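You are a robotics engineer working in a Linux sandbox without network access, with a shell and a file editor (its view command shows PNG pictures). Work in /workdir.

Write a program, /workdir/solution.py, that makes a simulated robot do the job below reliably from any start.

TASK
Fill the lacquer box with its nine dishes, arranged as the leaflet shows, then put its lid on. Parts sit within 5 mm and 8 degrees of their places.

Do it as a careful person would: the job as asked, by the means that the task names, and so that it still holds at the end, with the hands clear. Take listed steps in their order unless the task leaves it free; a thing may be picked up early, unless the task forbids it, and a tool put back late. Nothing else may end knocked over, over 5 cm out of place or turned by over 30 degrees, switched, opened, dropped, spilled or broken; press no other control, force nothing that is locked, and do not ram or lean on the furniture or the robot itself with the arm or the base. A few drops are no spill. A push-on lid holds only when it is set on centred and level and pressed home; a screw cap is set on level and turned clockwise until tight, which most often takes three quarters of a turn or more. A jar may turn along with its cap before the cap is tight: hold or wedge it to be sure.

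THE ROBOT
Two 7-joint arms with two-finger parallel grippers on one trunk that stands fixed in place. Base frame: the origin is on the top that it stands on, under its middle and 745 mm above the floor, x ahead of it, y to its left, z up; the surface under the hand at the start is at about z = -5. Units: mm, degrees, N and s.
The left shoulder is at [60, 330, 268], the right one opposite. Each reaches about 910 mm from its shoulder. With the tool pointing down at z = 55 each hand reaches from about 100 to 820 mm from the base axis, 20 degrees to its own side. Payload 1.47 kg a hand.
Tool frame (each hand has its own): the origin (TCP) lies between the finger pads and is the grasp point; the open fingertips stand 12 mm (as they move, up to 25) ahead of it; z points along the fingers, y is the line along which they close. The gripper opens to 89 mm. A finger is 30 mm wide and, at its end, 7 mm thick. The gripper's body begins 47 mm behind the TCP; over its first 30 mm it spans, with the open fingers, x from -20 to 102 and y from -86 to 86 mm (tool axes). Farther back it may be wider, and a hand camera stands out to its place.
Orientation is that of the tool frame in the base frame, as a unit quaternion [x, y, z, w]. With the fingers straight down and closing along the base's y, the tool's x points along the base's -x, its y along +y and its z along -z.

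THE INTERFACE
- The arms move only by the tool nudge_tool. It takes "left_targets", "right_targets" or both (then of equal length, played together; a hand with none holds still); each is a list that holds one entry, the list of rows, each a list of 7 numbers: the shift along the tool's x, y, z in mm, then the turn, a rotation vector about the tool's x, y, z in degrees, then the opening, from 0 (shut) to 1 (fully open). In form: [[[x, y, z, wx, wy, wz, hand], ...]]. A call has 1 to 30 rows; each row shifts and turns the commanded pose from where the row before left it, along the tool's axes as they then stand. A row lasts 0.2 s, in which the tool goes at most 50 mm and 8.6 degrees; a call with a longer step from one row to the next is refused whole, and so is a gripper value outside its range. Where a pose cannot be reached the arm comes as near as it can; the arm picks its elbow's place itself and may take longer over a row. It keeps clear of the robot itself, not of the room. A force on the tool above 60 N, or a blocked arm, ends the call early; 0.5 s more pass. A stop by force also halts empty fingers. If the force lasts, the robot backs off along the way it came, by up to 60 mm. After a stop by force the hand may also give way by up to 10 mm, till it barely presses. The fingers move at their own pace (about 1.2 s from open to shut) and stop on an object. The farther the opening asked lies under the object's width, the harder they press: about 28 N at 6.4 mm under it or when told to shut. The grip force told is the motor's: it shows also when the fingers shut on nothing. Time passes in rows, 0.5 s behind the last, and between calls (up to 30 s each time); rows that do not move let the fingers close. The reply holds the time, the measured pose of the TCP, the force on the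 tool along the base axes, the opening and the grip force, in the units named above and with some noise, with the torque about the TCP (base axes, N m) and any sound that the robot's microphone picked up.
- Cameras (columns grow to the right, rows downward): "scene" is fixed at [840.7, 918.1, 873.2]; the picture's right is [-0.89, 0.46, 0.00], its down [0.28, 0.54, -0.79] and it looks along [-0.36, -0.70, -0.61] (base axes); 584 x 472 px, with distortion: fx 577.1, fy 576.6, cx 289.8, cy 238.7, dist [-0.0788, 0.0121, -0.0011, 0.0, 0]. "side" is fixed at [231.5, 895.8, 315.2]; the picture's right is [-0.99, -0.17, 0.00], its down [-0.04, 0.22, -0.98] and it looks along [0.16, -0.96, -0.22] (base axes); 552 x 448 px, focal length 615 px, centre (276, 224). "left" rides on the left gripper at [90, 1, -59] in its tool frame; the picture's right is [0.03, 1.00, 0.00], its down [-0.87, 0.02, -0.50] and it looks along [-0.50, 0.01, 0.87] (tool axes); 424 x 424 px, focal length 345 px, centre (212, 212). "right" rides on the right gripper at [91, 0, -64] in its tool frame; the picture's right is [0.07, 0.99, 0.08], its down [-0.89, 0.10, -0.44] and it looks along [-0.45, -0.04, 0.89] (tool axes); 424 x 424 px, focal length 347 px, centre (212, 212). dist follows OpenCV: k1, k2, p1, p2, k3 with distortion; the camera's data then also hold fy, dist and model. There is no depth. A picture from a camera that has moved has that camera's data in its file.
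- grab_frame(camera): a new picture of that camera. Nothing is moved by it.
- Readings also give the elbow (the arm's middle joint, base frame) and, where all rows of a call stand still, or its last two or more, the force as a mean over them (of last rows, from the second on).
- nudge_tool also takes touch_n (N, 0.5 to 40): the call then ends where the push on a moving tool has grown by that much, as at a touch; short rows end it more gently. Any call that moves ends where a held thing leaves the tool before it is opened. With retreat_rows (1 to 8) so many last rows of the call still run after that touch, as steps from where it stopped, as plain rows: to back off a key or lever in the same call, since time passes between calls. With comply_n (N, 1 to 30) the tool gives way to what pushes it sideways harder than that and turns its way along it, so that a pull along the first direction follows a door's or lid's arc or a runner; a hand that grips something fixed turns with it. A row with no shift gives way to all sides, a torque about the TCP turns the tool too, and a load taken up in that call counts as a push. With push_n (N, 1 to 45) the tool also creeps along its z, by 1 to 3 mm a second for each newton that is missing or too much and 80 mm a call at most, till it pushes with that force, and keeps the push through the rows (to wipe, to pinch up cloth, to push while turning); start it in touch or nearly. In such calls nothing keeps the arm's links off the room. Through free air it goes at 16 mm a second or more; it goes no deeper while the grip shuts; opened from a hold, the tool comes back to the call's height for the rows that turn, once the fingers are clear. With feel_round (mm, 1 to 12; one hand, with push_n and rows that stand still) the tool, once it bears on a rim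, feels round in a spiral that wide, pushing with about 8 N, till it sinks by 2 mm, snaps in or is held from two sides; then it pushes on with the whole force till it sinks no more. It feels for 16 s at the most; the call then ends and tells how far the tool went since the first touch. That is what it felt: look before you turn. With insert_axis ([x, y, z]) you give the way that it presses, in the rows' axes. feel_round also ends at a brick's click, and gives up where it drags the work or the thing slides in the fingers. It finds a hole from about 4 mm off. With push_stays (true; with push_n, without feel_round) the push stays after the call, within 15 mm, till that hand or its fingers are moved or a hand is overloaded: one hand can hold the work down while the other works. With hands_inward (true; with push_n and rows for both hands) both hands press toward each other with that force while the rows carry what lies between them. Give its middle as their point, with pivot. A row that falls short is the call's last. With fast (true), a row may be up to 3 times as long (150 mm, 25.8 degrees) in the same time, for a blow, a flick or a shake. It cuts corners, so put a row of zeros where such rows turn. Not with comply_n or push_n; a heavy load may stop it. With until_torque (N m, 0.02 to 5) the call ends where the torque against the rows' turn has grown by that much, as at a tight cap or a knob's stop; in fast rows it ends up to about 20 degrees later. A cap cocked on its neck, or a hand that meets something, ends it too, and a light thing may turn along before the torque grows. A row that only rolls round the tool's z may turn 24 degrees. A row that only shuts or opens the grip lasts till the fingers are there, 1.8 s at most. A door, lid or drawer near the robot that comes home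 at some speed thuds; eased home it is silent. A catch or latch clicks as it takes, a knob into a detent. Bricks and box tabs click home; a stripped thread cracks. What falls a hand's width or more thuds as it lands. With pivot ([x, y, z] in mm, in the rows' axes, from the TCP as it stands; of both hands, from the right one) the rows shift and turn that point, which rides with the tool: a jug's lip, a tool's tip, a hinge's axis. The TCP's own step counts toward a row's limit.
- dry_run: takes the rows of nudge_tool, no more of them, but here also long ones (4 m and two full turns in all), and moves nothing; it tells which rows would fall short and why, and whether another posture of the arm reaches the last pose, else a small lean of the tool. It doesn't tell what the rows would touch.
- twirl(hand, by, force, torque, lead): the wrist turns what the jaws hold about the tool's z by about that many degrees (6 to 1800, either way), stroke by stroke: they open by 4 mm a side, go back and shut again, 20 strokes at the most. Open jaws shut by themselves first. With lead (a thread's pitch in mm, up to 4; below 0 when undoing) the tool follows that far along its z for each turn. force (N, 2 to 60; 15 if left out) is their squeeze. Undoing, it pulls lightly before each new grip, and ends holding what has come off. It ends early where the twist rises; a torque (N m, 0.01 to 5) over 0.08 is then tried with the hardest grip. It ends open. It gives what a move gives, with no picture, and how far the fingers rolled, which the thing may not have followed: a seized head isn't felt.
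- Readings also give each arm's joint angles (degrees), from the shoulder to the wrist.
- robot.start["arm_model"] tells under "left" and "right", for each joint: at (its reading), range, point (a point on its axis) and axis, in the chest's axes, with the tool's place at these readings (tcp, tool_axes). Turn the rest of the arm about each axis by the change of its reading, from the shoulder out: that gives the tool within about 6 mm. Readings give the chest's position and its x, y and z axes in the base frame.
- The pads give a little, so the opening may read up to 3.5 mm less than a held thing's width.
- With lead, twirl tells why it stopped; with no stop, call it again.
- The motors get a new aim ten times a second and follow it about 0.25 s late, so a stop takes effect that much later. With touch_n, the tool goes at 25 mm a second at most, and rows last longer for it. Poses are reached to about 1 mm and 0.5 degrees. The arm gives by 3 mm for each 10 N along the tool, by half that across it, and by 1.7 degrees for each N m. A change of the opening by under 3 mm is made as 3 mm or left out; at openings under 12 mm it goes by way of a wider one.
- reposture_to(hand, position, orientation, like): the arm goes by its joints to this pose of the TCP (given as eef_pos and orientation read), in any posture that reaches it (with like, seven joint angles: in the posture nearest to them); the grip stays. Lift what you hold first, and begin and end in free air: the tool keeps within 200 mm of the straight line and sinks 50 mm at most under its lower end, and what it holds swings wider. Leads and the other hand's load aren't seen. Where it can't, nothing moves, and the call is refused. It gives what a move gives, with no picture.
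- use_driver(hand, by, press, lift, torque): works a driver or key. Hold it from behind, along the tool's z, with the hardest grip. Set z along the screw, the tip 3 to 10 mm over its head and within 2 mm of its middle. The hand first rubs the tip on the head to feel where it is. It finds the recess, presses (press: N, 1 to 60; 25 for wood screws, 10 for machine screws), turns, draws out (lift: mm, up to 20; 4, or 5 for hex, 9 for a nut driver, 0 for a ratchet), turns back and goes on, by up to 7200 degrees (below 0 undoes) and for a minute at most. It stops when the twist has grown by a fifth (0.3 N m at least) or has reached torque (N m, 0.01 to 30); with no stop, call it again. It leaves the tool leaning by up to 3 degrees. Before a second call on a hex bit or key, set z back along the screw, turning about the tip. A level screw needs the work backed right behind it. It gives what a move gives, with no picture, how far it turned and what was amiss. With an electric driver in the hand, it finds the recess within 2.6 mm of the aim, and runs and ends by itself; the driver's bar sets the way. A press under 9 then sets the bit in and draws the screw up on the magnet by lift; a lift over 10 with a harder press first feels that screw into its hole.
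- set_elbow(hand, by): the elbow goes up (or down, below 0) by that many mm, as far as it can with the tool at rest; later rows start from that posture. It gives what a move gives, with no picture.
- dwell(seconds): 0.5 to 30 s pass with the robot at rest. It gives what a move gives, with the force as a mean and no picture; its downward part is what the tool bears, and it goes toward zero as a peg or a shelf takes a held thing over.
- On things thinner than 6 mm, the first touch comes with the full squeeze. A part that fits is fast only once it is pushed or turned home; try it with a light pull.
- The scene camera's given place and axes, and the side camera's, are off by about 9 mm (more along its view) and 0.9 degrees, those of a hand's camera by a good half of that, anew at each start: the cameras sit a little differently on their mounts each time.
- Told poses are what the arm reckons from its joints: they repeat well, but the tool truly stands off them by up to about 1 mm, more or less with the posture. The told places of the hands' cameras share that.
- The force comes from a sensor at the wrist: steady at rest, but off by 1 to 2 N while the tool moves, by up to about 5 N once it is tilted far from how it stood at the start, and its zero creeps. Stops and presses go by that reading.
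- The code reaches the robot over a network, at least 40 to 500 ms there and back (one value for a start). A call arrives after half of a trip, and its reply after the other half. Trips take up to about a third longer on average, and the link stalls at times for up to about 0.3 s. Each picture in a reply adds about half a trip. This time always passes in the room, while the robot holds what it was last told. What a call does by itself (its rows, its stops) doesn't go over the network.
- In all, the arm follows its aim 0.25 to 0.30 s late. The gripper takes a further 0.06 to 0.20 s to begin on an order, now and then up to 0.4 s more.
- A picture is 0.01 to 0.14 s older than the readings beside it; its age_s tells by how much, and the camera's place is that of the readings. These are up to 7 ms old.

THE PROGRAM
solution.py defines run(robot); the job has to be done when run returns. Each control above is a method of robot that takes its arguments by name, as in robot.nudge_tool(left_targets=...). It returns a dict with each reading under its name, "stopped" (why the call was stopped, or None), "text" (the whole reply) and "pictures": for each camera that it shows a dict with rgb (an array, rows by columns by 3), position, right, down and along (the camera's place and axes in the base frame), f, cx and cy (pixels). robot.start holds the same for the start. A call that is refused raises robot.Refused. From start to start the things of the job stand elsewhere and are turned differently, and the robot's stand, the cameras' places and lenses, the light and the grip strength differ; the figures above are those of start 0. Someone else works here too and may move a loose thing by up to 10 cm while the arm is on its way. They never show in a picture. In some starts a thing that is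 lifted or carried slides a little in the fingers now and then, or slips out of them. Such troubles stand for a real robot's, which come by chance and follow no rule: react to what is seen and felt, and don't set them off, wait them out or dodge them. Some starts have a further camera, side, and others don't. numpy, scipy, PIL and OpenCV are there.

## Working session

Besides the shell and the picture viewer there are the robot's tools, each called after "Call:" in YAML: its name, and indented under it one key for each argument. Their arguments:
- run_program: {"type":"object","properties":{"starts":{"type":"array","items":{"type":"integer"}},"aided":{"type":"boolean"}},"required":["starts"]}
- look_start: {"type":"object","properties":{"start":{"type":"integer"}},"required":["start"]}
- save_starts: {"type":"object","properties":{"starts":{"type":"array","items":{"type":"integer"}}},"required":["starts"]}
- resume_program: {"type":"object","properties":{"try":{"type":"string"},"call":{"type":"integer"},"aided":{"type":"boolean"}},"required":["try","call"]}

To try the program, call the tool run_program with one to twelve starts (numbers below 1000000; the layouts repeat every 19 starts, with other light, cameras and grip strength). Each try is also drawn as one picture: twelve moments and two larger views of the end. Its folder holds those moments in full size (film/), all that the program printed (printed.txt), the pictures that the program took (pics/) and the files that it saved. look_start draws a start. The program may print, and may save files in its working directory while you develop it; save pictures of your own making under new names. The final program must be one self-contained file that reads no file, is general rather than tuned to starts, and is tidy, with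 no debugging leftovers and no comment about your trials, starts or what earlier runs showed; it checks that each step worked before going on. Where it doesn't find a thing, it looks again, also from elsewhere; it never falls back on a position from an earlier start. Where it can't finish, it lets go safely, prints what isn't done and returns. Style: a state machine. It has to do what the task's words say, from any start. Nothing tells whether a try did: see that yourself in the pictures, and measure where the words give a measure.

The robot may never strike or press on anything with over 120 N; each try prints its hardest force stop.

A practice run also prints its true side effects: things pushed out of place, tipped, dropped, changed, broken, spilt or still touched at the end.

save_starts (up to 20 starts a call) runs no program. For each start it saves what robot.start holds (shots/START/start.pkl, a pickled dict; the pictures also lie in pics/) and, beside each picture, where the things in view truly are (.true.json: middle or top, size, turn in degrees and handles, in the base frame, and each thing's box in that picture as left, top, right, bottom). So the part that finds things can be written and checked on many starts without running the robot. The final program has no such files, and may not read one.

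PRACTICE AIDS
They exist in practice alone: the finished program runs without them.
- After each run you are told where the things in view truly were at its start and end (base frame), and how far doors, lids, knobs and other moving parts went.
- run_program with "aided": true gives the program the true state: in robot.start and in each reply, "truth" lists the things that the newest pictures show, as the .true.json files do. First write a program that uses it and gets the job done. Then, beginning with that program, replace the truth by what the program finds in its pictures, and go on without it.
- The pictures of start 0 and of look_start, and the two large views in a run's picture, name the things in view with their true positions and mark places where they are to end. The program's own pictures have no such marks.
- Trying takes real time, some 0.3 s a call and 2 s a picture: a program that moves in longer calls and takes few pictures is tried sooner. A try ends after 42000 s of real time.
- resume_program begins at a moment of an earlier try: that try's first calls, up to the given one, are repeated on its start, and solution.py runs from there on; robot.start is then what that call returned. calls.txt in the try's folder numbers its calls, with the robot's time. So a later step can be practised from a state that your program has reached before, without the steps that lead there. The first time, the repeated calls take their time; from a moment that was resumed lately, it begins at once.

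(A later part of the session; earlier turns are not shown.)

```bash
cd /workdir; cat src/30_arm.py
```

```text
# ---------------------------------------------------------------- the arms

FULL_GAP, WRIST = 88.8, (0, 0, -247)
MAST = [prism(polygon(52), 95), block([-95, 70], [-32, 32], [90, 128]),
        np.vstack([block([-25, 15], [-18, 18], [120]), block([-160, -90], [-18, 18], [900])])]


def hand_pose(position, heading):
    """The tool pointing down, with its camera side toward a heading."""
    return frame(position, heading) @ np.diag([1.0, -1.0, -1.0, 1.0])


def lean_of(tool):
    return 180 - tilt_of(tool)


def viewpoint(target, heading, distance, pitch):
    """The tool pose whose camera looks at a target; a pitch of 28 looks straight down."""
    pose = hand_pose(target, heading) @ motion([0, 0, 0, 0, pitch, 0])
    return pose @ frame(np.array([0.42, 0, -0.91]) * distance - [90, 0, -61])


def fingertip(gap):
    """How far the fingertips stand ahead of the TCP at an opening."""
    gaps, lengths = [0, 22, 40, 56, 71, 80, 89], [24.8, 25.3, 24.4, 22.2, 18.7, 15.8, 12.2]
    return float(np.interp(gap, gaps, lengths))


def hand_balls(gap):
    """The fingers, gripper, camera and wrist as balls (middle and radius) in the tool's axes."""
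    tip, inner = fingertip(gap), gap / 2
    half = [(x, inner + 3.5, tip - 3.5, 3.5) for x in (-12, -6, 0, 6, 12)]
    half += [(x, inner + 6, tip - 15, 7) for x in (-5, 5)]
    half += [(0, inner + 10, tip - 50, 18), (0, inner + 20, -65, 22), (0, 18, -100, 38)]
    middle = [(0, 0, -70, 24), (55, 0, -75, 26), (98, 0, -72, 27)]
    middle += [(0, 0, -155, 50), (0, 0, -205, 50), (0, 0, -255, 55)]
    return np.vstack([half, np.array(half) * [1, -1, 1, 1], middle])


class Space:
    """Convex obstacles that a hand has to keep clear of."""

    def __init__(self, solids):
        self.hulls = [np.unique(ConvexHull(corners).equations.round(4), axis=0) for corners in solids]

    def distances(self, balls, poses):
        """For each obstacle and pose, the distance of the nearest ball."""
        middles = np.array([transform(pose, balls[:, :3]) for pose in poses])
        return np.array([((middles @ hull[:, :3].T + hull[:, 3]).max(2) - balls[:, 3]).min(1)
                         for hull in self.hulls])

    def room(self, points):
        return np.min([(points @ hull[:, :3].T + hull[:, 3]).max(-1) for hull in self.hulls], 0)

    def clearance(self, balls, *poses):
        return self.distances(balls, poses).min()


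class Chain:
    """An arm's kinematics."""

    def __init__(self, model, chest):
        self.start = np.array(model["at"])
        self.low, self.high = np.array(model["range"]).T
        self.pivots = transform(chest, model["point"])
        self.axes = unit(np.array(model["axis"]) @ chest[:3, :3].T)
        self.tool = chest @ pose_from(model["tcp"], model["tool_axes"])
        self.sense = np.sign(self.axes[0, 2])

    def forward(self, joints):
        """The tool's pose and each joint's pivot and axis."""
        pose, pivots, axes = np.eye(4), [], []
        for pivot, axis, change in zip(self.pivots, self.axes, joints - self.start):
            pivots.append(transform(pose, pivot))
            axes.append(pose[:3, :3] @ axis)
            pose[:3, :3] = pose[:3, :3] @ cv2.Rodrigues(axis * np.radians(change))[0]
            pose[:3, 3] = pivots[-1] - pose[:3, :3] @ pivot
        return pose @ self.tool, np.array(pivots), np.array(axes)

    def posture(self, goal):
        """Joint angles for a pose, with the elbow up and clear of the limits; None if too far."""
        swing = bearing(transform(goal, WRIST) - self.pivots[0])
        roll = wrap(self.sense * (swing - yaw_of(goal)))
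        joints = np.array([self.sense * swing, 0, 0, 140, 0, 50, roll])
        centring = np.array([0, 0, 1 / 30, 0, 1 / 120, 0, 0]) ** 2
        margins = np.array([25, 25, 25, 14, 25, 25, 25])
        for _ in range(60):
            tool, pivots, axes = self.forward(joints)
            turn = cv2.Rodrigues(goal[:3, :3] @ tool[:3, :3].T)[0].ravel()
            miss = np.r_[goal[:3, 3] - tool[:3, 3], 200 * turn]
            jacobian = np.radians(np.hstack([np.cross(axes, tool[:3, 3] - pivots), 200 * axes])).T
            excess = joints - np.clip(joints, self.low + margins, self.high - margins)
            barrier = (excess != 0) * (3 / margins) ** 2
            damping = np.diag(centring + barrier + 1e-3 + 1e-4 * (miss @ miss))
            step = np.linalg.solve(jacobian.T @ jacobian + damping,
                                   jacobian.T @ miss - centring * joints - barrier * excess)
            longest = np.abs(step).max()
            if longest < 0.2:
                break
            joints = np.clip(joints + step * min(1, 20 / longest), self.low + 1, self.high - 1)
        return joints if np.linalg.norm(miss) < 2 else None


class Arm:
    """One arm with its gripper and camera."""

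    def __init__(self, rig, name):
        start = rig.robot.start
        self.rig, self.name = rig, name
        self.side = 1 if name == "left" else -1
        chest = pose_from(start["chest position"], start["chest axes"])
        self.chain = Chain(start["arm_model"][name], chest)
        self.base = self.chain.pivots[0] * [1, 1, 0]
        self.mount = Mount()
        self.asked_gap = FULL_GAP
        self.home, self.stopped = self.tool, False

    def reading(self, what):
        return np.array(self.rig.readings[f"{self.name}_{what}"], float)

    @property
    def tool(self):
        axes = Rotation.from_quat(self.reading("orientation")).as_matrix().T
        return pose_from(self.reading("eef_pos"), axes)

    @property
    def gap(self):
        return float(self.reading("finger_gap"))

    @property
    def parked(self):
        return np.abs(difference(self.tool, self.home)).max() < 5

    def finger_solids(self):
        tip, inner = fingertip(self.gap), self.gap / 2
        pieces = (block([-15.5, 15.5], [inner, inner + 7], [tip - 39, tip]),
                  block([-10, 10], [inner, inner + 13], [tip - 39, tip - 8]),
                  block([-15, 15], [inner - 8, inner + 24], [tip - 60, tip - 36]))
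        return [transform(self.tool, piece * [1, side, 1]) for piece in pieces for side in (1, -1)]

    def column_solids(self):
        shoulder = np.vstack([polygon(54) + UP * 170, prism(polygon(100), 350, 215)])
        return [self.base + prism(polygon(54), 170), self.base + shoulder]

    def link_solids(self, joints=None):
        """The upper arm, forearm, wrist, hand and shoulder, now or at these joint angles."""
        joints = self.reading("joint angles") if joints is None else joints
        tool, pivots, _ = self.chain.forward(joints)
        links = [padded(pivots[pair], 100) for pair in ([1, 2], [3, 4], [5, 6])]
        hand = transform(tool, block([-50, 125], [-86, 86], [-150, 25]))
        return [*links, hand, self.base + prism(polygon(120), 370, 185)]

    def polar(self, pose):
        """A pose as the wrist's swing and radius about the base, and height, roll and lean."""
        wrist, down = transform(pose, WRIST), -pose[2, :3]
        swing = bearing(wrist - self.base)
        lean = unit(np.cross(down, UP)) * np.degrees(np.arccos(min(down[2], 1)))
        roll = yaw_of(pose @ motion([0, 0, 0, *-lean])) - swing
        # Near half a turn only the last joint tells which way the wrist is wound at present.
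        wound = -self.chain.sense * self.reading("joint angles")[6] * np.allclose(pose, self.tool)
        roll = wound + wrap(roll - wound)
        return np.array([swing, apart(wrist, self.base), pose[2, 3], roll, *lean[:2]])

    def pose_at(self, swing, radius, height, roll, lean_x=0.0, lean_y=0.0):
        pose = hand_pose(UP * height, swing + roll) @ motion([0, 0, 0, lean_x, lean_y, 0])
        pose[:2, 3] = (self.base + direction(swing) * radius - transform(pose, WRIST))[:2]
        return pose

    def within_span(self, poses):
        """Whether the wrist keeps clear of the shoulder and within the arm's length."""
        x, y, z = np.transpose([transform(pose, WRIST) - self.chain.pivots[1] for pose in poses])
        return np.hypot(x, y).min() > 210 and np.hypot(np.hypot(x, y) - 76, z).max() < 635

    def reaches(self, goal):
        return self.within_span([goal]) and self.chain.posture(goal) is not None

    def rows(self, poses, pace, turn=8.0):
        rows, here = [], self.tool
        for goal in poses:
            step = difference(here, goal)
            count = int(max(np.linalg.norm(step[:3]) / pace, np.linalg.norm(step[3:]) / turn)) + 1
            for remaining in range(count, 0, -1):
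                step = difference(here, goal) / remaining
                here = here @ motion(step)
                rows.append([*step.tolist(), float(self.asked_gap / FULL_GAP)])
        return rows

    def send(self, rows, **options):
        """Play rows; tells whether they ran without a stop and without falling short."""
        for first in range(0, len(rows), 30):
            targets = {f"{self.name}_targets": [rows[first:first + 30]]}
            reply = self.rig.readings = self.rig.robot.nudge_tool(**targets, **options)
            self.stopped = bool(reply["stopped"])
            if self.stopped or "out of reach" in reply["text"]:
                return False
        return True

    def move(self, *poses, pace=40.0, **options):
        """Go through the poses in straight lines; tells whether the last one was reached."""
        finished = self.send(self.rows(poses, pace), **options)
        return finished and np.abs(difference(self.tool, poses[-1])).max() < 5

    def can_follow(self, poses):
        rows = self.rows(poses[::-1][::1 + len(poses) // 30][::-1], 1e4, 360)
        return "short" not in self.rig.robot.dry_run(**{f"{self.name}_targets": [rows]})["text"]

    def set_gap(self, gap):
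        self.asked_gap = float(np.clip(gap, 0, FULL_GAP))
        self.send([[0, 0, 0, 0, 0, 0, self.asked_gap / FULL_GAP]] * 3)

    def straighten(self, space, balls):
        """Bring a drifted elbow back up: by the joints if the hand has room to sway, else slowly."""
        robot, tool, joints = self.rig.robot, self.tool, self.reading("joint angles")
        wanted = self.chain.posture(tool)
        if wanted is None or np.abs(wanted - joints).max() < 20:
            return
        sweep = [self.chain.forward(between)[0] for between in np.linspace(joints, wanted, 7)]
        with contextlib.suppress(robot.Refused):
            if np.abs(difference(tool, sweep[3])).max() < space.clearance(balls, *sweep) - 10:
                self.rig.readings = robot.reposture_to(
                    hand=self.name, position=tool[:3, 3].tolist(), like=wanted.tolist(),
                    orientation=self.reading("orientation").tolist())
            else:
                self.rig.readings = robot.set_elbow(hand=self.name, by=200)

    def follow(self, route, space, balls):
        """Go along a route stage by stage, keeping the elbow up; tells whether its end was reached."""
        for stage in np.array_split(np.array(route), 1 + len(route) // 16):
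            arrived = self.move(*stage)
            if not self.stopped:
                self.straighten(space, balls)
            if not arrived:
                return False
        return True

    def look(self):
        picture = self.rig.robot.grab_frame(camera=self.name)["pictures"][self.name]
        own = self.finger_solids() + self.link_solids()[:1]
        return View(picture, self.mount, own + self.rig.solids(self))


class Routes:
    """The ways of a hand between two poses that keep clear of obstacles, the simplest first."""

    MARGIN = 14.0

    def __init__(self, arm, start, goal, space, balls):
        self.arm, self.space, self.balls = arm, space, balls
        self.first, self.last = arm.polar(start), arm.polar(goal)
        self.ends = [(pose[:2, 3], space.distances(balls, [pose])) for pose in (start, goal)]

    def leg(self, a, b):
        """The poses that swing round the arm's base from one polar pose to another."""
        swing, radius, height, roll, *lean = b - a
        length = np.linalg.norm([np.radians(swing) * max(a[1], b[1]), radius, height])
        count = int(max(length / 30, np.linalg.norm([swing + roll, *lean]) / 7.5))
        return [self.arm.pose_at(*values) for values in np.linspace(a, b, count + 2)[1:]]

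    def clear(self, a, b):
        """Whether a leg keeps the margin, or near an end of the way what room there is."""
        poses, needed = self.leg(a, b), self.MARGIN
        for place, rooms in self.ends:
            gone = np.linalg.norm(np.array(poses)[:, :2, 3] - place, axis=1)
            needed = np.minimum(needed, rooms - 1 + 0.15 * gone)
        return self.arm.within_span(poses) and (self.space.distances(self.balls, poses) > needed).all()

    def arcs(self):
        """Straight or bulging ways at ever greater heights."""
        low, high = sorted((self.first[2], self.last[2]))
        floors = {max(high + lift, low) for lift in (-400, -150, -50, 0, 15, 30, 50, 80, 140)}
        for floor, bulge in itertools.product(sorted(floors), (0, 60, -60)):
            a, b = self.first.copy(), self.last.copy()
            a[2], b[2] = max(a[2], floor), max(b[2], floor)
            corners = [self.first, a, (a + b) / 2 + [0, bulge, 0, 0, 0, 0], b, self.last]
            if all(self.clear(*pair) for pair in itertools.pairwise(corners)):
                yield corners

    def detours(self):
        """Ways found by growing a tree of clear legs from each end until the two meet."""
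        trees, chance = ([[self.first]], [[self.last]]), np.random.default_rng(0)
        spread = np.array([15, 55, 45, 30, 10, 10])
        for side in [0, 1] * 1000:
            branch, others = trees[side][chance.integers(len(trees[side]))], trees[1 - side]
            corner = branch[-1] + (others[0][0] - branch[-1]) * chance.uniform(0, 0.3)
            corner[:4] += chance.normal([0, 0, 15, 0], spread[:4]) * chance.random()
            if abs(corner[3]) < 165 and self.clear(branch[-1], corner):
                trees[side].append([*branch, corner])
                other = min(others, key=lambda other: np.linalg.norm((other[-1] - corner) / spread))
                if self.clear(corner, other[-1]):
                    yield self.shortened([*branch, corner, *other[::-1]][::1 - 2 * side])

    def shortened(self, corners):
        kept = corners[:1]
        for corner, following in itertools.pairwise(corners[1:]):
            if not self.clear(kept[-1], following):
                kept.append(corner)
        return kept + corners[-1:]

    def __iter__(self):
        for corners in itertools.chain(self.arcs(), self.detours()):
            yield [pose for pair in itertools.pairwise(corners) for pose in self.leg(*pair)]


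class Rig:
    """The robot: its two arms and their newest readings."""

    def __init__(self, robot):
        self.robot, self.readings = robot, robot.start
        self.arms = [Arm(self, "left"), Arm(self, "right")]

    def other(self, arm):
        return self.arms[1 - self.arms.index(arm)]

    def fixed_solids(self):
        return MAST + [solid for arm in self.arms for solid in arm.column_solids()]

    def solids(self, arm, parked=False):
        """The parts of the robot in one hand's way, with the other arm as it stands or parked."""
        other = self.other(arm)
        joints = other.chain.posture(other.home) if parked else None
        return self.fixed_solids() + other.link_solids(joints)
```

```bash
cd /workdir; cat src/40_table.py src/50_plan.py
```

```text
# ---------------------------------------------------------------- what stands where

FOUND, CONFIRMED = 0.52, 0.42
CUP_NAME, LID_NAME = "pine nut cup", "lid"
SHAPES = {LID_NAME: LID, CUP_NAME: CUP, **dict.fromkeys(FILLINGS, DISH)}


class Table:
    """What is known of the leaflet, the box and the parts."""

    def __init__(self, rig):
        self.fixtures = [MAST[0]] + [arm.base + prism(polygon(62, 4), 15) for arm in rig.arms]
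        self.leaflet = self.wall = self.box = None
        self.parts, self.places, self.lost = {}, {}, {}
        self.visited = []

    @property
    def level(self):
        return self.box.position[2] if self.box else -5.0

    def missing(self):
        return [name for name in SHAPES if name not in self.parts]

    def forget(self, part):
        self.parts.pop(part.name, None)
        self.lost[part.name] = part

    def solids(self, without=None):
        things = [self.leaflet, self.box, *self.parts.values()]
        return [solid for thing in things if thing and thing is not without for solid in thing.solids()]

    def obstacles(self, without=None):
        """All that a hand may meet; while a part is missing it may be anywhere on the table."""
        top = self.level + (KNOB_TOP + 10 if self.missing() else 0)
        surface = block([-600, 1400], [-1400, 1400], [top - 200, top])
        return self.solids(without) + [surface] + ([self.wall] if self.leaflet else [])

    def in_box(self, without=None):
        """The dishes that stand in the box or lie on it."""
        return [part for part in self.parts.values() if part is not without and part.shape is not LID
                and apart(part.position, self.box.position) < (BOX_FOOT + 25) * part.size]

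    def gap(self, part, other):
        """The room between two things as seen from above; negative if they overlap."""
        solid = other.points(prism(other.shape.foot, other.shape.height))
        return outside(solid, part.points(part.shape.edges[:, 0])).min()

    def arrange(self, ring):
        """Lay out the places in the box, the top of the drawing on the side toward the leaflet."""
        turn = 45 * round((yaw_of(self.leaflet.pose) - yaw_of(self.box.pose)) / 45)
        size = self.box.size
        slot = frame(np.array([RING_RADIUS, 0, BOX_FLOOR]) * size)
        self.places = {ring[i]: frame(yaw=turn - 45 * i) @ slot for i in SLOT_ORDER}
        self.places[CUP_NAME] = frame(UP * BOX_FLOOR * size)
        self.places[LID_NAME] = frame(UP * BOX_FOOT_HEIGHT * size)

    def seated(self, name):
        if name not in self.parts or name not in self.places:
            return False
        part = self.parts[name]
        error = np.linalg.inv(self.box.pose @ self.places[name]) @ part.pose
        turn = abs(wrap(yaw_of(error), part.shape.period))
        return np.linalg.norm(error[:3, 3]) < 4.2 and max(turn, tilt_of(error)) < 5

    def crowded_side(self, name):
        """1 or -1 if a dish's place has a neighbour only on its +y or its -y side, else 0."""
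        to_place = np.linalg.inv(self.places[name])
        offsets = [(to_place @ self.places[other])[:3, 3] for other in FILLINGS
                   if other != name and self.seated(other)]
        return sum(np.sign(offset[1]) for offset in offsets if np.linalg.norm(offset) < 55)

    def move_box(self, seen, held=None):
        change = seen.pose @ np.linalg.inv(self.box.pose)
        for thing in [*self.in_box(held), self.box]:
            thing.pose = change @ thing.pose

    def find_box(self, views):
        """Find the empty box, of unknown size, by its outline and its red floor."""
        def likeness(box):
            floor = box.points(block(range(-60, 61, 15), range(-60, 61, 15), [BOX_FLOOR]))
            red, green, _ = np.vstack([view.colours(floor)[view.sees(floor)] for view in views]).T
            return box.quality * (red > 1.6 * green + 10).sum() / (len(red) + 1)

        chart = Chart((380, 0), (430, 650), 4, self.fixtures)
        sizes = np.arange(0.92, 1.1, 0.04)
        boxes = find_outlines(BOX, sizes, views, self.leaflet.solids(), chart, self.level, 4)
        self.box = max((box for box in boxes if likeness(box) > 0.08), key=likeness, default=None)

    def follow_box(self, views, held=None):
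        """Measure the box again, also if it has been moved; tells whether it was found."""
        def measure(guess, reach):
            change = guess.pose @ np.linalg.inv(self.box.pose)
            dishes = [transform(change, part.solids()[0]) for part in self.in_box(held)]
            return refit(guess, views, reach, dishes + in_the_way)

        in_the_way = self.leaflet.solids() + (held.solids() if held else [])
        tries = [measure(self.box, [7, 7, 0, 0, 0, 4])]
        if tries[0].quality < FOUND:
            chart = Chart(self.box.position, (270, 270), 4, self.fixtures)
            guesses = find_outlines(BOX, [self.box.size], views, in_the_way, chart, self.level, 3)
            tries += [measure(guess, [18, 18, 0, 0, 0, 9]) for guess in guesses]
        best = max(tries, key=lambda box: box.quality)
        if best.quality < (CONFIRMED if best is tries[0] else FOUND):
            return False
        turned = yaw_of(best.pose) - yaw_of(self.box.pose)
        best.pose = best.pose @ frame(yaw=wrap(turned, 45) - turned)
        if best is not tries[0] and self.in_box(held):
            best = min((best.at(best.pose @ frame(yaw=turn)) for turn in (0, 45, -45)),
                       key=lambda box: self.colour_misfit(box, views, held))
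        self.move_box(best, held)
        return True

    def colour_misfit(self, box, views, held):
        """How ill the fillings match if the box and its dishes stand at this pose."""
        change = box.pose @ np.linalg.inv(self.box.pose)
        return sum(self.misfit(part.at(change @ part.pose), views, []) for part in self.in_box(held))

    @staticmethod
    def misfit(part, views, solids):
        seen = filling_tone(part, views, solids) if part.shape is DISH and not part.tipped else None
        return 0.3 if seen is None else np.linalg.norm(seen - FILLINGS[part.name])

    def follow_part(self, part, views, reach):
        """Measure a part again near where it should be; tells whether it is there."""
        solids = self.solids(part)
        seen = refit(part, views, reach, solids)
        if seen.quality < CONFIRMED or self.misfit(seen, views, solids) > 0.55:
            return False
        part.pose = seen.pose
        return True

    def find_parts(self, views):
        """Find missing parts that stand free on the table, and name the dishes by their filling."""
        for shape, cell, slack, count in ((LID, 4, 20, 3), (CUP, 3, 8, 5), (DISH, 3, 8, 16)):
            names = [name for name in self.missing() if SHAPES[name] is shape]
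            if not names:
                continue
            solids = self.solids()
            chart = Chart((380, 0), (540, 850), cell, solids + self.fixtures + [self.wall])
            found = []
            for guess in find_outlines(shape, [self.box.size], views, solids, chart, self.level, count):
                thing = fit(guess, views, [slack, slack, 0, 0, 0, 12], solids)
                if thing.quality > FOUND and mostly_seen(thing, views, solids):
                    thing.quality += guess.quality
                    found.append(thing)
            found = [a for a in found if not any(
                b.quality > a.quality and apart(a.position, b.position) < 40 for b in found)]
            misfits = np.zeros((len(found), len(names)))
            for row, thing in zip(misfits, found if shape is DISH else []):
                thing.tone = filling_tone(thing, views, solids)
                row[:] = 9 if thing.tone is None else cdist([thing.tone], [FILLINGS[name] for name in names])
            costs = 4 * misfits ** 2 - np.array([thing.quality for thing in found])[:, None]
            for i, j in zip(*linear_sum_assignment(costs)):
                if misfits[i, j] < 0.55:
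                    self.add(found[i], names[j])

    def compare_dishes(self):
        """Name all the dishes at once, so that a camera's colour cast cancels out."""
        dishes = [self.parts[name] for name in FILLINGS]
        misfits = cdist([dish.tone for dish in dishes], list(FILLINGS.values()))
        for dish, kind in zip(dishes, linear_sum_assignment(misfits ** 2)[1]):
            self.add(dish, list(FILLINGS)[kind])

    def add(self, part, name):
        part.name = name
        self.parts[name] = part
        self.lost.pop(name, None)
        self.visited += part.solids()

    def find_fallen(self, name, views):
        """Find a part that has come to lie anyhow, in the box or beside it, near where it was lost."""
        part, solids, card = self.lost[name], self.solids(), self.leaflet.solids()
        levels = self.level + part.size * np.array([0, BOX_FLOOR, RIM_HEIGHT, BOX_FLOOR + DISH_HEIGHT])
        known = [] if part.shape is LID else [self.box, *self.parts.values()]
        guesses = TumbleSearch(part, views, known, card).guesses(levels)
        best, most = None, 0.72
        for guess in itertools.islice(guesses, 14):
            seen = fit(guess, views, [3, 3, 3, 5, 5, 5], solids)
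            count = sum(trace.count for trace in traces_of(seen, views, solids))
            merit = guess.quality + seen.quality * count / (count + 30)
            if merit > most and seen.quality > CONFIRMED:
                best, most = seen, merit
        if best is None:
            return
        best = min(best, best.flipped(), key=lambda way: tilt_of(way.pose))
        if tilt_of(best.pose) < 12:
            level = levels[np.abs(levels - best.position[2]).argmin()]
            flat = best.at(frame([*best.position[:2], level], yaw_of(best.pose)))
            flat = fit(flat, views, [5, 5, 0, 0, 0, 4], solids)
            best = flat if flat.quality > best.quality - 0.12 else best
        part.pose = best.pose
        if part.shape is not LID:
            grains = [filling_grain(way, views, solids) for way in (part, part.flipped())]
            if part.tipped and None in grains and len(views) < 6:
                return
            unseen = 0.16 if part.tipped else 0.09 + 0.1 * self.misfit(part, views, solids)
            if (grains[1] or unseen) > (grains[0] or unseen):
                part = part.flipped()
        self.add(part, name)

    def free_spots(self, part):
        """Places with room for a part and a hand, within the area that the things show to be table."""
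        solids = self.solids(part) + self.fixtures
        spots = Chart((350, 0), (400, 700), 15).grid.reshape(-1, 3)
        rooms = [outside(corners, spots) - 25 for corners in solids]
        rooms += [outside(corners, spots) - 150 for corners in self.fixtures]
        rooms += [outside(self.leaflet.solids()[0], spots) - 60]
        rooms += [-outside(np.vstack([*solids, *self.visited]), spots)]
        return spots[np.min(rooms, 0) > part.shape.radius * part.size] + UP * self.level

    def way_in(self, part, outline):
        """The shift that leaves an outline most room between the rim and the other dishes."""
        steps = np.arange(-7, 7.1, 0.35)
        shifts = block(steps, steps, [0])
        points = outline + shifts[:, None]
        rooms = [outside(other.solids()[0], points).min(1) for other in self.in_box(part)]
        rooms.append(-outside(self.box.points(polygon(RIM_INNER)), points).max(1))
        merit = np.minimum(np.min(rooms, 0), 3.5) - 0.03 * np.linalg.norm(shifts, axis=1)
        return shifts[merit.argmax()]
# ---------------------------------------------------------------- choosing hand and grip

@dataclass(frozen=True)
class Grip:
    """Where the fingertips meet a part, how wide it is there, and how the tool may be headed.

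    The tool comes from the part's top, unless it is swung round by a rotation vector.
    """

    point: tuple
    width: float
    headings: tuple
    swing: tuple = (0, 0, 0)

    def hold(self, size, heading, lean):
        """The tool's pose in the part's axes."""
        tips = motion([*np.multiply(self.point, size), *self.swing]) @ hand_pose((0, 0, 0), heading)
        return backed(tips @ motion([0, 0, 0, 0, lean, 0]), fingertip(self.width * size))


GRIPS = {DISH: Grip((0, 0, DISH_HEIGHT - 15), DISH_LENGTH, (90, -90)),
         CUP: Grip((0, 0, CUP_HEIGHT - 12), 2 * CUP_RADIUS, (90,)),
         LID: Grip((0, 0, KNOB_TOP - 19), 2 * KNOB_RADIUS, (90,))}
CORNER_GRIP = Grip((DISH_LENGTH / 2 - 2, 0, DISH_HEIGHT - 16), DISH_WIDTH, (0, 180))


def standoff(grip, space, balls):
    """Where the hand looks before it grips: back along the tool or straight up, as there is room."""
    return max(backed(grip, 70), raised(grip, 70), key=lambda pose: min(space.clearance(balls, pose), 25))


@dataclass
class Transfer:
    """How one hand takes a part to its place in the box, or to a spot on the table on the way."""

    arm: Arm
    turn: float
    hold: np.ndarray
    width: float
    final: bool
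    faces: tuple
    key: tuple
    target: np.ndarray = None


class Planner:
    """Finds a transfer for one part that is in reach and leaves room for the hand."""

    LEANS = range(-60, 61, 10)

    def __init__(self, rig, table, part, failed):
        self.rig, self.table, self.part, self.failed = rig, table, part, failed
        self.spaces = {arm: Space(table.obstacles(part) + rig.solids(arm, parked=True))
                       for arm in rig.arms}
        self.turns = range(0, 360, part.shape.period)
        self.known = {}

    def strain(self, transfer, pose):
        """How awkward it is to hold the part at a pose; infinite if out of reach or without room."""
        arm, tool = transfer.arm, pose @ transfer.hold
        key = arm.name, *tool.round(2).ravel()
        if key not in self.known and lean_of(tool) < 64:
            space, balls = self.spaces[arm], hand_balls(transfer.width + 8)
            poses = tool, standoff(tool, space, balls)
            room = space.clearance(balls[balls[:, 3] > 20], *poses)
            usable = room > 8 and space.clearance(balls, *poses) > -1 and all(map(arm.reaches, poses))
            _, radius, _, roll, _, _ = arm.polar(tool)
            cost = ((radius - 420) / 230) ** 4 + (roll / 165) ** 6 + (max(45 - room, 0) / 25) ** 2
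            self.known[key] = cost if usable else np.inf
        return self.known.get(key, np.inf)

    def pick_ups(self, grip, leans, final):
        """The ways to take hold of the part with a grip that have not failed, each with its cost."""
        part, options = self.part, []
        for arm, turn, heading, lean in itertools.product(self.rig.arms, self.turns, grip.headings, leans):
            faces = part.name, *np.round(part.position / 30), turn, grip.width
            key = arm.name, turn, heading, lean, final, faces
            if self.failed[key] or self.failed[faces] > 1:
                continue
            transfer = Transfer(arm, turn, grip.hold(part.size, heading, lean), grip.width * part.size,
                                final, faces, key)
            pose = part.pose @ frame(yaw=turn)
            cost = self.strain(transfer, pose) + (lean_of(pose @ transfer.hold) / 30) ** 2
            if cost < np.inf:
                options.append((cost + 0.25 * arm.parked, transfer))
        return options

    def direct(self):
        """The easiest transfer straight to the part's place."""
        place, grip = self.table.places[self.part.name], GRIPS[self.part.shape]
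        if self.part.shape is DISH:
            # Dishes are packed against the rim and their neighbour, the fingers kept off that side.
            side = self.table.crowded_side(self.part.name)
            place = place @ frame([1.0, 0.9 * side, 0])
            grip = replace(grip, point=(0, -3.5 * side, grip.point[2]))
        best, least = None, np.inf
        for (cost, transfer), turn in itertools.product(self.pick_ups(grip, [0], True), self.turns):
            target = place @ frame(yaw=turn)
            cost += self.strain(transfer, self.table.box.pose @ target)
            if cost < least:
                best, least = replace(transfer, target=target), cost
        return best

    def to_free_spot(self, options, lean=np.eye(4)):
        """The cheapest pick-up that can take the part to a free spot from which it is easy to place."""
        part = self.part
        place = (self.table.box.pose @ self.table.places[part.name])[:3, 3]
        finisher = min(self.rig.arms, key=lambda arm: abs(apart(arm.base, place) - 440))
        spots = [spot for spot in self.table.free_spots(part)
                 if apart(spot, finisher.base) < 600 and apart(spot, part.position) > 80]
        spots.sort(key=lambda spot: apart(spot, part.position) + 0.3 * apart(spot, place))
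        lean = raised(lean, -part.at(lean).solids()[0][:, 2].min())
        for _, transfer in sorted(options, key=lambda option: option[0]):
            start = part.pose @ frame(yaw=transfer.turn) @ transfer.hold
            yaw = yaw_of(start) - yaw_of(lean @ transfer.hold)
            for spot, twist in itertools.product(spots[:300:3], (0, 30, -30, 60, -60, 100, -100)):
                target = frame(spot, yaw + twist) @ lean
                if self.strain(transfer, target) < 2:
                    return replace(transfer, target=target)
        return None

    def relay(self):
        """A transfer to a free spot, if need be with a leaning hand or a less secure grip."""
        grip = GRIPS[self.part.shape]
        grips = [(0, grip), (3, replace(grip, point=(0, 0, grip.point[2] + 6)))]
        grips += [(2, CORNER_GRIP)] if self.part.shape is DISH else []
        return self.to_free_spot([(cost + extra, transfer) for extra, grip in grips
                                  for cost, transfer in self.pick_ups(grip, self.LEANS, False)])

    def turn_up(self):
        """A transfer that takes a part on its side by top and bottom, and leans it to fall upright."""
        shape, upward = self.part.shape, bearing(self.part.pose[2, :3])
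        tips = direction(upward) * ((shape.outline @ direction(upward)).max() - 24)
        grip = Grip(tips + UP * shape.height / 2, shape.height, (upward - 90, upward + 90),
                    90 * direction(upward + 90))
        options = [option for option in self.pick_ups(grip, self.LEANS, False) if not option[1].turn]
        return self.to_free_spot(options, motion([0, 0, 0, 0, -35, 0]) @ frame(yaw=-upward))

    def turn_over(self):
        """A transfer that lays an overturned part on its side."""
        grip = replace(GRIPS[self.part.shape], point=(0, 0, 15), swing=(180, 0, 0))
        options = self.pick_ups(grip, self.LEANS, False)
        return (self.to_free_spot(options, motion([0, 0, 0, 90, 0, 0]))
                or self.to_free_spot(options, motion([0, 0, 0, -90, 0, 0])))

    def transfer(self, due):
        """The best transfer there is; only a part that is due goes to its place."""
        if self.part.tipped:
            return (self.turn_over if tilt_of(self.part.pose) > 130 else self.turn_up)() or self.relay()
        return (self.direct() if due else None) or self.relay()
```

```bash
cd /workdir; cat src/60_job.py
```

```text
# ---------------------------------------------------------------- the job

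class State(Enum):
    SURVEY = auto()
    CALIBRATE = auto()
    READ_LEAFLET = auto()
    SEARCH = auto()
    CHOOSE = auto()
    APPROACH = auto()
    GRIP = auto()
    CARRY = auto()
    ALIGN = auto()
    LOWER = auto()
    RELEASE = auto()
    RECOVER = auto()
    INSPECT = auto()
    FINISH = auto()
    END = auto()


class Job:
    """The state machine: each state is the method of that name, which returns the next state."""

    STATIONS = ((-29, 265), (65, 300), (10, 450), (-65, 270))
    VISITS = {State.SURVEY: 4, State.CALIBRATE: 4, State.SEARCH: 40, State.CHOOSE: 100}
    TRIES_PER_PART, TRIES_TO_LOWER = 14, 7

    def __init__(self, robot):
        self.rig = Rig(robot)
        self.table = Table(self.rig)
        self.views = []
        self.part = self.transfer = None
        self.visits, self.tries, self.failed = Counter(), Counter(), Counter()
        self.blocked = 0

    def run(self):
        state = State.SURVEY
        while state is not State.END:
            self.visits[state] += 1
            if self.visits[state] > self.VISITS.get(state, np.inf):
                state = State.FINISH
            state = getattr(self, state.name.lower())()

    # ---- moving and looking

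    def space(self, arm, load=None):
        return Space(self.table.obstacles(load) + self.rig.solids(arm))

    def balls(self, arm, load=None):
        """A hand and its load as balls in the tool's axes."""
        if not load:
            return hand_balls(max(arm.gap, arm.asked_gap))
        points = load.at(np.linalg.inv(self.transfer.hold)).points(load.shape.edges[::3, 0])
        return np.vstack([hand_balls(self.transfer.width), np.pad(points, ((0, 0), (0, 1)))])

    def travel(self, arm, goal, load=None):
        """Take a hand, with its load if it has one, to a pose; tells whether it got there."""
        space, balls = self.space(arm, load), self.balls(arm, load)
        for retry in range(3):
            routes = itertools.islice(Routes(arm, arm.tool, goal, space, balls), 0, 30, 2)
            route = next((route for route in routes if not retry or arm.can_follow(route[:16])), None)
            if route is None or (load and not self.holding()):
                break
            if arm.follow(route, space, balls):
                return True
            if arm.stopped:
                break
        return False

    def visit(self, arm, goal):
        """Take an open hand to a pose if there is room for it; tells whether it got there."""
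        if self.space(arm).clearance(hand_balls(FULL_GAP), goal) < 20 or not arm.reaches(goal):
            return False
        arm.asked_gap = FULL_GAP
        return self.travel(arm, goal)

    def park(self, arm):
        for swing, roll in itertools.product((60, 40, 80, 20, 0), (-90, 90, -135, 135)):
            goal = arm.pose_at(swing * arm.side, 260, 330, roll * arm.side)
            if not arm.parked and self.visit(arm, goal):
                arm.home = goal

    def look_at(self, arm, target, heading, distance, pitch=0.0):
        """A view of a point, from the side nearest to a heading that the hand can get to."""
        for turn in sorted(range(-160, 181, 20), key=abs):
            if self.visit(arm, viewpoint(target, heading + turn, distance, pitch)):
                return [arm.look()]
        return []

    def look_around(self, swing, radius):
        """Views all round from a station high above the table, by each hand on its own side."""
        def turned(arm, roll):
            return self.visit(arm, arm.pose_at(swing * arm.side, radius, 430, roll * arm.side))

        for arm in self.rig.arms:
            turned(arm, -144)
        return [arm.look() for arm in self.rig.arms for roll in range(-144, 145, 72)
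                if turned(arm, roll)]

    def arm_for(self, point):
        """The hand best placed to work at a point; the other one makes room."""
        arm = min(self.rig.arms, key=lambda arm: abs(apart(arm.base, point) - 430) + 150 * arm.parked)
        self.park(self.rig.other(arm))
        return arm

    # ---- the part in the hand

    @property
    def goal(self):
        """The pose at which the part is to be set down."""
        return self.table.box.pose @ self.transfer.target if self.transfer.final else self.transfer.target

    def above_goal(self, height, shift=(0, 0, 0)):
        return frame(UP * height + shift) @ self.goal @ self.transfer.hold

    def lifted(self, grip):
        return raised(grip, CUP_HEIGHT if self.table.gap(self.part, self.table.box) < 0 else 15)

    def hover_height(self):
        if not self.transfer.final:
            return 25.0
        return (CUP_HEIGHT if self.part.shape is LID else DISH_HEIGHT) * self.part.size + 20

    def holding(self):
        """Whether the part is still between the fingers; its pose is kept with the hand's."""
        arm = self.transfer.arm
        self.part.pose = arm.tool @ np.linalg.inv(self.transfer.hold)
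        return arm.gap > arm.asked_gap + 2.5

    # ---- states

    def survey(self):
        """Find the leaflet, the wall and the box."""
        for arm in self.rig.arms:
            arm.move(raised(arm.tool, max(330 - arm.tool[2, 3], 0)))
        self.views = self.look_around(-29 if self.visits[State.SURVEY] < 3 else 0, 265)
        leaflet, contrast = find_leaflet(self.views, Chart((450, 0), (550, 800), 8), self.table.level)
        if contrast < 0.22:
            return State.SURVEY
        self.table.leaflet, self.table.wall = leaflet, find_wall(leaflet, self.views)
        self.table.find_box(self.views)
        return State.CALIBRATE if self.table.box else State.SURVEY

    def calibrate(self):
        """Look at the box from several sides with each hand, to correct its camera's mount."""
        box = self.table.box
        rounds = ((120, 260, 22), (60, 300, -15), (0, 330, 0), (-60, 260, 22), (-120, 300, -15))
        for arm in self.rig.arms:
            if arm.mount.calibrated:
                continue
            self.park(self.rig.other(arm))
            for roll, distance, pitch in rounds:
                heading = bearing(box.position - arm.base) + roll * arm.side
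                self.views += self.look_at(arm, box.position, heading, distance, pitch)
            if not calibrate(box, [view for view in self.views if view.mount is arm.mount]):
                return State.SURVEY
        return State.READ_LEAFLET

    def read_leaflet(self):
        """Read the arrangement until it is clear from two views more than any other reading."""
        leaflet = self.table.leaflet
        for turn in (0, 25, -25, 50, None):
            rings = Counter(filter(None, (read_ring(leaflet, view) for view in self.views)))
            for ring, votes in rings.items():
                if 2 * votes - rings.total() >= 2:
                    self.table.arrange(ring)
                    self.table.find_parts(self.views)
                    return State.SEARCH
            if turn is not None:
                drawing = leaflet.points(*Leaflet.RING)
                heading = yaw_of(leaflet.pose) + 180 + turn
                self.views += self.look_at(self.arm_for(drawing), drawing, heading, 330, -15)
        print("The leaflet could not be read.")
        return State.FINISH

    def search(self):
        """Look for missing parts where they last were, then all over the table."""
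        table = self.table
        for name, part in list(table.lost.items()):
            views = []
            for turn, pitch in ((0, 8), (120, -8), (-120, -8), (-60, -15), (60, -15), (160, -15)):
                if name not in table.lost:
                    break
                spot = part.position * [1, 1, 0]
                arm = self.arm_for(spot)
                views += self.look_at(arm, spot, bearing(spot - arm.base) + turn, 330, pitch)
                if views and apart(spot, table.box.position) < 200:
                    table.follow_box(views)
                table.find_parts(views)
                if name in table.lost and len(views) > 2:
                    table.find_fallen(name, views)
        for station in self.STATIONS[0 if table.lost else 1:]:
            if table.missing():
                table.find_parts(self.look_around(*station))
        if table.missing():
            print("Not found:", ", ".join(table.missing()))
            return State.FINISH
        if self.visits[State.SEARCH] == 1:
            table.compare_dishes()
        return State.CHOOSE

    def choose(self):
        """Take the next part in the leaflet's order, but first clear away what is in its way."""
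        table = self.table
        waiting = [table.parts[name] for name in table.places if not table.seated(name)]
        if not waiting:
            return State.FINISH
        strays = [part for part in waiting if table.gap(part, table.box) < 5 - 10 * (part.shape is LID)]
        first = max(strays, key=lambda part: part.position[2], default=waiting[0])
        beside = [part for part in table.parts.values() if part is not first
                  and LID not in (part.shape, first.shape) and table.gap(part, first) < 30]
        for part in [first, *sorted(beside, key=lambda part: table.gap(part, first))]:
            if self.tries[part.name] > self.TRIES_PER_PART:
                break
            transfer = Planner(self.rig, table, part, self.failed).transfer(part is waiting[0])
            if transfer:
                self.part, self.transfer = part, transfer
                return State.APPROACH
        print(f"Found no way to put the {first.name} in its place.")
        return State.FINISH

    def approach(self):
        """Go above the part, see exactly where it is and check that the arm can go on from there."""
        part, transfer, arm = self.part, self.transfer, self.transfer.arm
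        self.park(self.rig.other(arm))
        grip = part.pose @ frame(yaw=transfer.turn) @ transfer.hold
        hover = self.above_goal(self.hover_height())
        space = self.space(arm, part)
        route = next(iter(Routes(arm, self.lifted(grip), hover, space, self.balls(arm, part))), None)
        arm.asked_gap = np.clip(transfer.width + 20, 70, FULL_GAP)
        if route and self.travel(arm, standoff(grip, space, hand_balls(transfer.width + 8))):
            level = tilt_of(part.pose) < 1 and part.position[2] < self.table.level + 12
            reach = [10, 10, 0, 0, 0, 8] if level else [4, 4, 4, 5, 5, 5]
            if not self.table.follow_part(part, [arm.look()], reach):
                self.table.forget(part)
                return State.SEARCH
            if arm.can_follow([grip, *route, self.above_goal(0)]):
                part.pose = part.pose @ frame(yaw=transfer.turn)
                return State.GRIP
        self.failed[transfer.key] += 1
        return State.CHOOSE

    def grip(self):
        """Lower the fingers round the part, stopping at any touch, and close them on it."""
        part, arm, width = self.part, self.transfer.arm, self.transfer.width
        self.tries[part.name] += 1
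        grip, space = part.pose @ self.transfer.hold, self.space(arm, part)
        gaps = [gap for gap in (width + 12, width + 16) if space.clearance(hand_balls(gap), grip) > 3]
        arm.asked_gap = min(max(gaps, default=width + 8), FULL_GAP)
        away = unit((standoff(grip, space, hand_balls(width + 8)) - grip)[:3, 3])
        if arm.move(frame(40 * away) @ grip, pace=12):
            arm.move(grip, pace=4, touch_n=4)
        short = (arm.tool - grip)[:3, 3] @ away
        if short < 7.5:
            self.transfer.hold = np.linalg.inv(part.pose) @ frame(short * away) @ grip
            arm.set_gap(width - 9)
            if abs(arm.gap - width) < 4:
                self.failed.clear()
                self.blocked = 0
                return State.CARRY
        self.failed[self.transfer.faces] += 1
        return State.RECOVER

    def carry(self):
        """Lift the part and bring it above its goal."""
        arm = self.transfer.arm
        arrived = (arm.move(self.lifted(arm.tool), pace=8)
                   and self.travel(arm, self.above_goal(self.hover_height()), self.part))
        if not self.holding():
            return State.RECOVER
        return State.ALIGN if arrived else self.set_aside()

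    def set_aside(self):
        """Give up the present goal for the nearest free spot on the table."""
        arm, part = self.transfer.arm, self.part
        self.tries[part.name] += 1
        spots = [spot for spot in self.table.free_spots(part) if 240 < apart(spot, arm.base) < 650
                 and apart(spot, self.goal[:3, 3]) > 100]
        if not spots or self.tries[part.name] > self.TRIES_PER_PART + 2:
            arm.move(raised(arm.tool, self.table.level - part.position[2] - 5), pace=3, touch_n=3)
            return State.RECOVER
        spot = min(spots, key=lambda spot: apart(spot, part.position))
        swung = bearing(spot - arm.base) - bearing(part.position - arm.base)
        self.transfer = replace(self.transfer, target=frame(spot, yaw_of(part.pose) + swung), final=False)
        self.blocked = 0
        return State.CARRY

    def align(self):
        """See how the part now lies in the fingers, and where the box now is."""
        part, table, arm = self.part, self.table, self.transfer.arm
        view = arm.look()
        pinched = np.abs(self.transfer.hold[:3, 1]) > 0.7
        seen = refit(part, [view], np.r_[np.where(pinched, 1, [8, 8, 15]), np.where(pinched, 14, 0.7)])
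        if seen.quality > 0.3:
            part.pose = seen.pose
            self.transfer.hold = np.linalg.inv(seen.pose) @ arm.tool
        if not self.transfer.final:
            return State.LOWER
        if part.shape is not LID:
            box = fit(table.box, [view], [2.5, 2.5, 0, 0, 0, 1], table.solids(table.box))
            if box.quality > CONFIRMED and np.abs(difference(box.pose, table.box.pose)).max() < 3:
                table.move_box(box, part)
                return State.LOWER
        helper, before = self.rig.other(arm), table.box.pose
        found = False
        for turn in (40, -40):
            heading = bearing(helper.base - table.box.position) + turn * helper.side
            found = found or table.follow_box(self.look_at(helper, table.box.position, heading, 470, -18), part)
        if not found or apart(before[:3, 3], table.box.position) > 10:
            self.park(helper)
            return State.CARRY if found else self.set_aside()
        return State.LOWER

    def lower(self):
        """Feel the way down where there is most room, slide into the place and set the part down."""
        part, arm = self.part, self.transfer.arm
        hover = self.hover_height()
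        first = second = direction(137.0 * self.blocked) * min(0.7 * max(self.blocked - 1, 0), 2.5)
        if self.transfer.final and part.shape is not LID:
            outline = part.at(self.goal).points(Shape(part.shape.outline, 0, 0, 2.0).edges[:, 0])
            first = second = first + self.table.way_in(part, outline)
            if part.shape is DISH:
                inward = -self.goal[:3, 0]
                second = first + inward * max(5.0 - first @ inward, 0)
        entry = hover - 16
        path = [(entry, first), (entry - 11, first), (entry - 16, second), (2.5, second)]
        path = path if self.transfer.final else [(2.5, first)]
        free = all(arm.move(*[self.above_goal(*point) for point in points], pace=3, touch_n=3)
                   for points in (path[:1], path[1:]) if points)
        if free:
            arm.move(self.above_goal(2.0, second * (part.shape is LID)), pace=2)
            arm.move(raised(arm.tool, -8), pace=1, touch_n=6 if part.shape is LID else 3)
        if not self.holding():
            return State.RECOVER
        if free or part.position[2] - self.goal[2, 3] < 4:
            return State.RELEASE if tilt_of(self.goal) < 10 else State.RECOVER
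        self.blocked += 1
        arm.move(raised(arm.tool, self.goal[2, 3] + hover - part.position[2]), pace=8)
        if not self.holding():
            return State.RECOVER
        return State.ALIGN if self.blocked < (self.TRIES_TO_LOWER if self.transfer.final else 2) else self.set_aside()

    def release(self):
        """Open the fingers a little and draw them out straight up."""
        part, arm = self.part, self.transfer.arm
        part.pose = frame([*part.position[:2], self.goal[2, 3]], yaw_of(part.pose))
        arm.set_gap(self.transfer.width + 8)
        arm.move(raised(arm.tool, 45), pace=12)
        return State.INSPECT

    def recover(self):
        """Let go of whatever is between the fingers and back off; the part has to be found anew."""
        arm = self.transfer.arm
        self.table.forget(self.part)
        arm.set_gap(max(arm.gap + 4, self.transfer.width + 8))
        arm.move(standoff(arm.tool, Space(self.rig.solids(arm)), self.balls(arm)), pace=15)
        return State.SEARCH

    def inspect(self):
        """Look at the box and measure all that is in it or on it."""
        table, lid = self.table, self.table.parts[LID_NAME]
        arm = self.arm_for(table.box.position)
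        closed = apart(lid.position, table.box.position) < BOX_FOOT
        doubtful = [lid] if closed else table.in_box()
        for turn, distance in ((0, 255), (100, 400)):
            views = self.look_at(arm, table.box.position + UP * 20, yaw_of(arm.tool) + turn, distance, 12)
            if closed or table.follow_box(views):
                reach = [5, 5, 16, 5, 5, 4] if closed else [4, 4, 0, 0, 0, 5]
                doubtful = [part for part in doubtful if not table.follow_part(part, views, reach)]
                if not doubtful:
                    return State.CHOOSE
        for part in doubtful:
            table.forget(part)
        return State.SEARCH

    def finish(self):
        """Take the hands clear and tell what is not done."""
        for arm in self.rig.arms:
            arm.asked_gap = FULL_GAP
            self.park(arm)
        undone = [name for name in SHAPES if not self.table.seated(name)]
        print("Not in place: " + ", ".join(undone) if undone else "The box is filled and its lid is on.")
        return State.END


def run(robot):
    Job(robot).run()
```

```bash
cd /workdir/dev; cat trace.py hooks.py exp6.py; ls ../runs/022_start89; tail -60 ../runs/022_start89/printed.txt | cut -c1-220
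```

```text
# ======== development tracing
_NAMES={'apricot dish':'dried apricot dish','berry dish':'berry sweet dish','ginkgo dish':'ginkgo nut dish','jujube dish':'jujube dish','pollen dish':'pine pollen sweet dish','rice dish':'rice puff dish','sesame dish':'black sesame sweet dish','walnut dish':'walnut dish','pine nut cup':'pine nut cup','lid':'lacquer box lid','':'lacquer box base'}
_out=print; _CUR={}; _FITS=[]; _NOTES=[]
_fit=fit
def fit(thing,views,reach,solids=()):
    r=_fit(thing,views,reach,solids); c=r.at(r.pose); c.quality=r.quality; c.reach=reach; c.truth=dict(_CUR.get('truth',{})); c.state=_CUR.get('state'); _FITS.append((c,list(views),solids,thing.at(thing.pose))); return r
def _terr(job,t):
    T=getattr(job.rig.robot,'truth',{}).get(_NAMES[t.name])
    if not T: return ''
    d=difference(frame([*T['centre'][:2],T['foot_top_z'][0]],T['yaw']),t.pose); d[5]=wrap(yaw_of(t.pose)-T['yaw'],t.shape.period); return f"terr{d[[0,1,2,5]]}"+(f"tilt{T['tilt']}" if T['tilt'] else '')
def _serr(job,t):
    P=job.table.box.pose@job.table.places[t.name]; d=difference(P,t.pose); return np.r_[d[:3],wrap(yaw_of(t.pose)-yaw_of(P),t.shape.period),tilt_of(t.pose)]
def _wrap_state(name):
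    f=getattr(Job,name)
    def g(s):
        import time
        _CUR.update(truth=s.rig.robot.truth,state=name)
        n=len(_FITS); t0=time.process_time(); h0=s.transfer.hold if s.transfer else None; _NOTES.clear()
        r=f(s); q=' '.join(f'{x[0].name[:2]}{x[0].quality:.2f}' for x in _FITS[n:][:14]); x=''; T=s.table
        if name=='calibrate': x=f"k {T.box.size:.3f} {_terr(s,T.box)}"
        if name=='search': q=''; x=' '.join(f'{p.name[:3]}{p.position[:2].astype(int)}' for p in T.parts.values() if not T.seated(p.name))
        if name=='choose' and r is State.APPROACH: x=f"== {s.part.name} {(s.transfer.key[0],*map(int,s.transfer.key[1:4]),s.transfer.final)} tilt {tilt_of(s.part.pose):.0f}"
        if name=='approach': x=_terr(s,s.part)
        if name=='grip': x=f'gap {s.transfer.arm.gap-s.transfer.width:.1f}'
        if name=='align': x=f"slid{difference(np.linalg.inv(h0),np.linalg.inv(s.transfer.hold))} {_terr(s,s.part)} box {_terr(s,T.box)}"
        if name=='lower': x=f'{_serr(s,s.part)}'
        if name=='inspect': x=f"{_serr(s,s.part)} {_terr(s,s.part)} worst {max([0]+[np.linalg.norm(_serr(s,p)[:3]) for p in T.in_box()]):.1f}"
        if _NOTES or (name,r.name) not in(('release','INSPECT'),('grip','CARRY'),('carry','ALIGN')): _out(f"{len(s.rig.robot.log)-1} {s.rig.readings['time']:.0f}s {name}>{r.name[:5]} {q} {x} {' '.join(_NOTES)}"+(f' cpu{time.process_time()-t0:.0f}' if time.process_time()-t0>3 else ''))
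        return r
    setattr(Job,name,g)
for _s in State:
    if _s is not State.END: _wrap_state(_s.name.lower())
_move=Arm.move
def _m(s,*p,**k):
    r=_move(s,*p,**k)
    if not r:
        st=s.rig.readings['stopped']; d=difference(s.tool,p[-1])
        _NOTES.append(f"touch{d[2]:.1f}" if st and 'as was asked' in st else f"!{s.name} short{d} at{s.polar(p[-1])} {st[:70] if st else s.rig.readings['text'].split('(row')[-1][:45] if 'out of reach' in s.rig.readings['text'] else ''}")
    return r
Arm.move=_m
_travel=Job.travel
def _r(s,arm,b,*x,**k):
    r=_travel(s,arm,b,*x,**k)
    if not r: _NOTES.append(f'!notravel {arm.name} {arm.polar(arm.tool).round()}>{arm.polar(b).round()}')
    return r
Job.travel=_r
_D=[]; _find_fallen=Table.find_fallen
def _ff(s,name,views):
    import pickle,time
    t=_CUR['truth'].get(_NAMES[name]); pack=lambda p:(p.name,p.pose,p.size)
    if len(_D)<14 and t:
        _D.append(dict(name=name,truth=t,lost=pack(s.lost[name]),parts=[pack(p) for p in s.parts.values()],box=pack(s.box),leaflet=(s.leaflet.pose,s.leaflet.width),places=s.places,
            views=[dict(v.__dict__,rgb=v.rgb.astype(np.uint8),mount=v.mount.error) for v in views]))
        pickle.dump(_D,open('drops.pkl','wb'))
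    r=_find_fallen(s,name,views); p=s.parts.get(name)
    _NOTES.append(f"!fallen {name[:3]} {len(views)}v "+(f"tilt{tilt_of(p.pose):.0f} " if p else 'none ')+(f"true tilt{t['tilt']} r{apart(t['centre'],s.box.position):.0f}" if t else '')+(f" err{np.linalg.norm(p.points(UP*p.shape.height/2)-t['centre']):.0f}" if p and t else ''))
    return r
Table.find_fallen=_ff


# ======== development hooks (not part of the final program)
import pickle as _pk, time as _time, traceback as _tb
np.set_printoptions(precision=1, suppress=True, linewidth=200)
class _Log:
    def __init__(s, robot):
        s._r = robot; s.start = robot.start; s.Refused = robot.Refused; s.log = [('start', {}, dict(robot.start))]; s.truth = {}
        s._t(robot.start)
    def _t(s, r):
        for t in r.get('truth') or []: s.truth[t['name']] = t
    def __getattr__(s, n):
        f = getattr(s._r, n)
        def g(**k):
            try: r = f(**k)
            except s.Refused as e:
                s.log.append((n, k, 'REFUSED ' + str(e))); print('REFUSED', n, str(e)[:150]); raise
            s.log.append((n, k, dict(r))); s._t(r); return r
        return g
_run = run
def run(robot):
    global _out
    L = _Log(robot); _f = open('trace.txt', 'w'); _out = lambda s: print(s, file=_f, flush=True)
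    try: _run(L)
    except Exception: print(_tb.format_exc()[-400:])
    finally: _pk.dump(L.log, open('log.pkl', 'wb'))
# practice only: let parts go over the box on purpose, to try the recovery
_carry=Job.carry; _G=set(); _R={}
def _c(s):
    rng=_R.setdefault('r',np.random.default_rng(int(s.table.box.size*1e5)))
    if not s.transfer.final or s.part.name in _G: return _carry(s)
    _G.add(s.part.name)
    if s.part.shape is DISH and rng.random()<0.45: return _carry(s)
    arm=s.transfer.arm; arm.move(s.lifted(arm.tool),pace=8)
    d=direction(rng.uniform(0,360)); r=rng.uniform(0,100)
    g=s.above_goal(s.hover_height(),d*r)@frame(yaw=rng.uniform(-.4,.4)*r)
    if s.travel(arm,frame(d*25)@g,s.part):
        arm.asked_gap=s.transfer.width+12; arm.move(frame(-d*25)@g,pace=20)
    s.holding(); _out(f'0 0s DROP {s.part.name}')
    return State.RECOVER
Job.carry=_c
calls.txt
drops.pkl
film
film.png
log.pkl
pics
printed.txt
solution.py
trace.txt
The box is filled and its lid is on.
```

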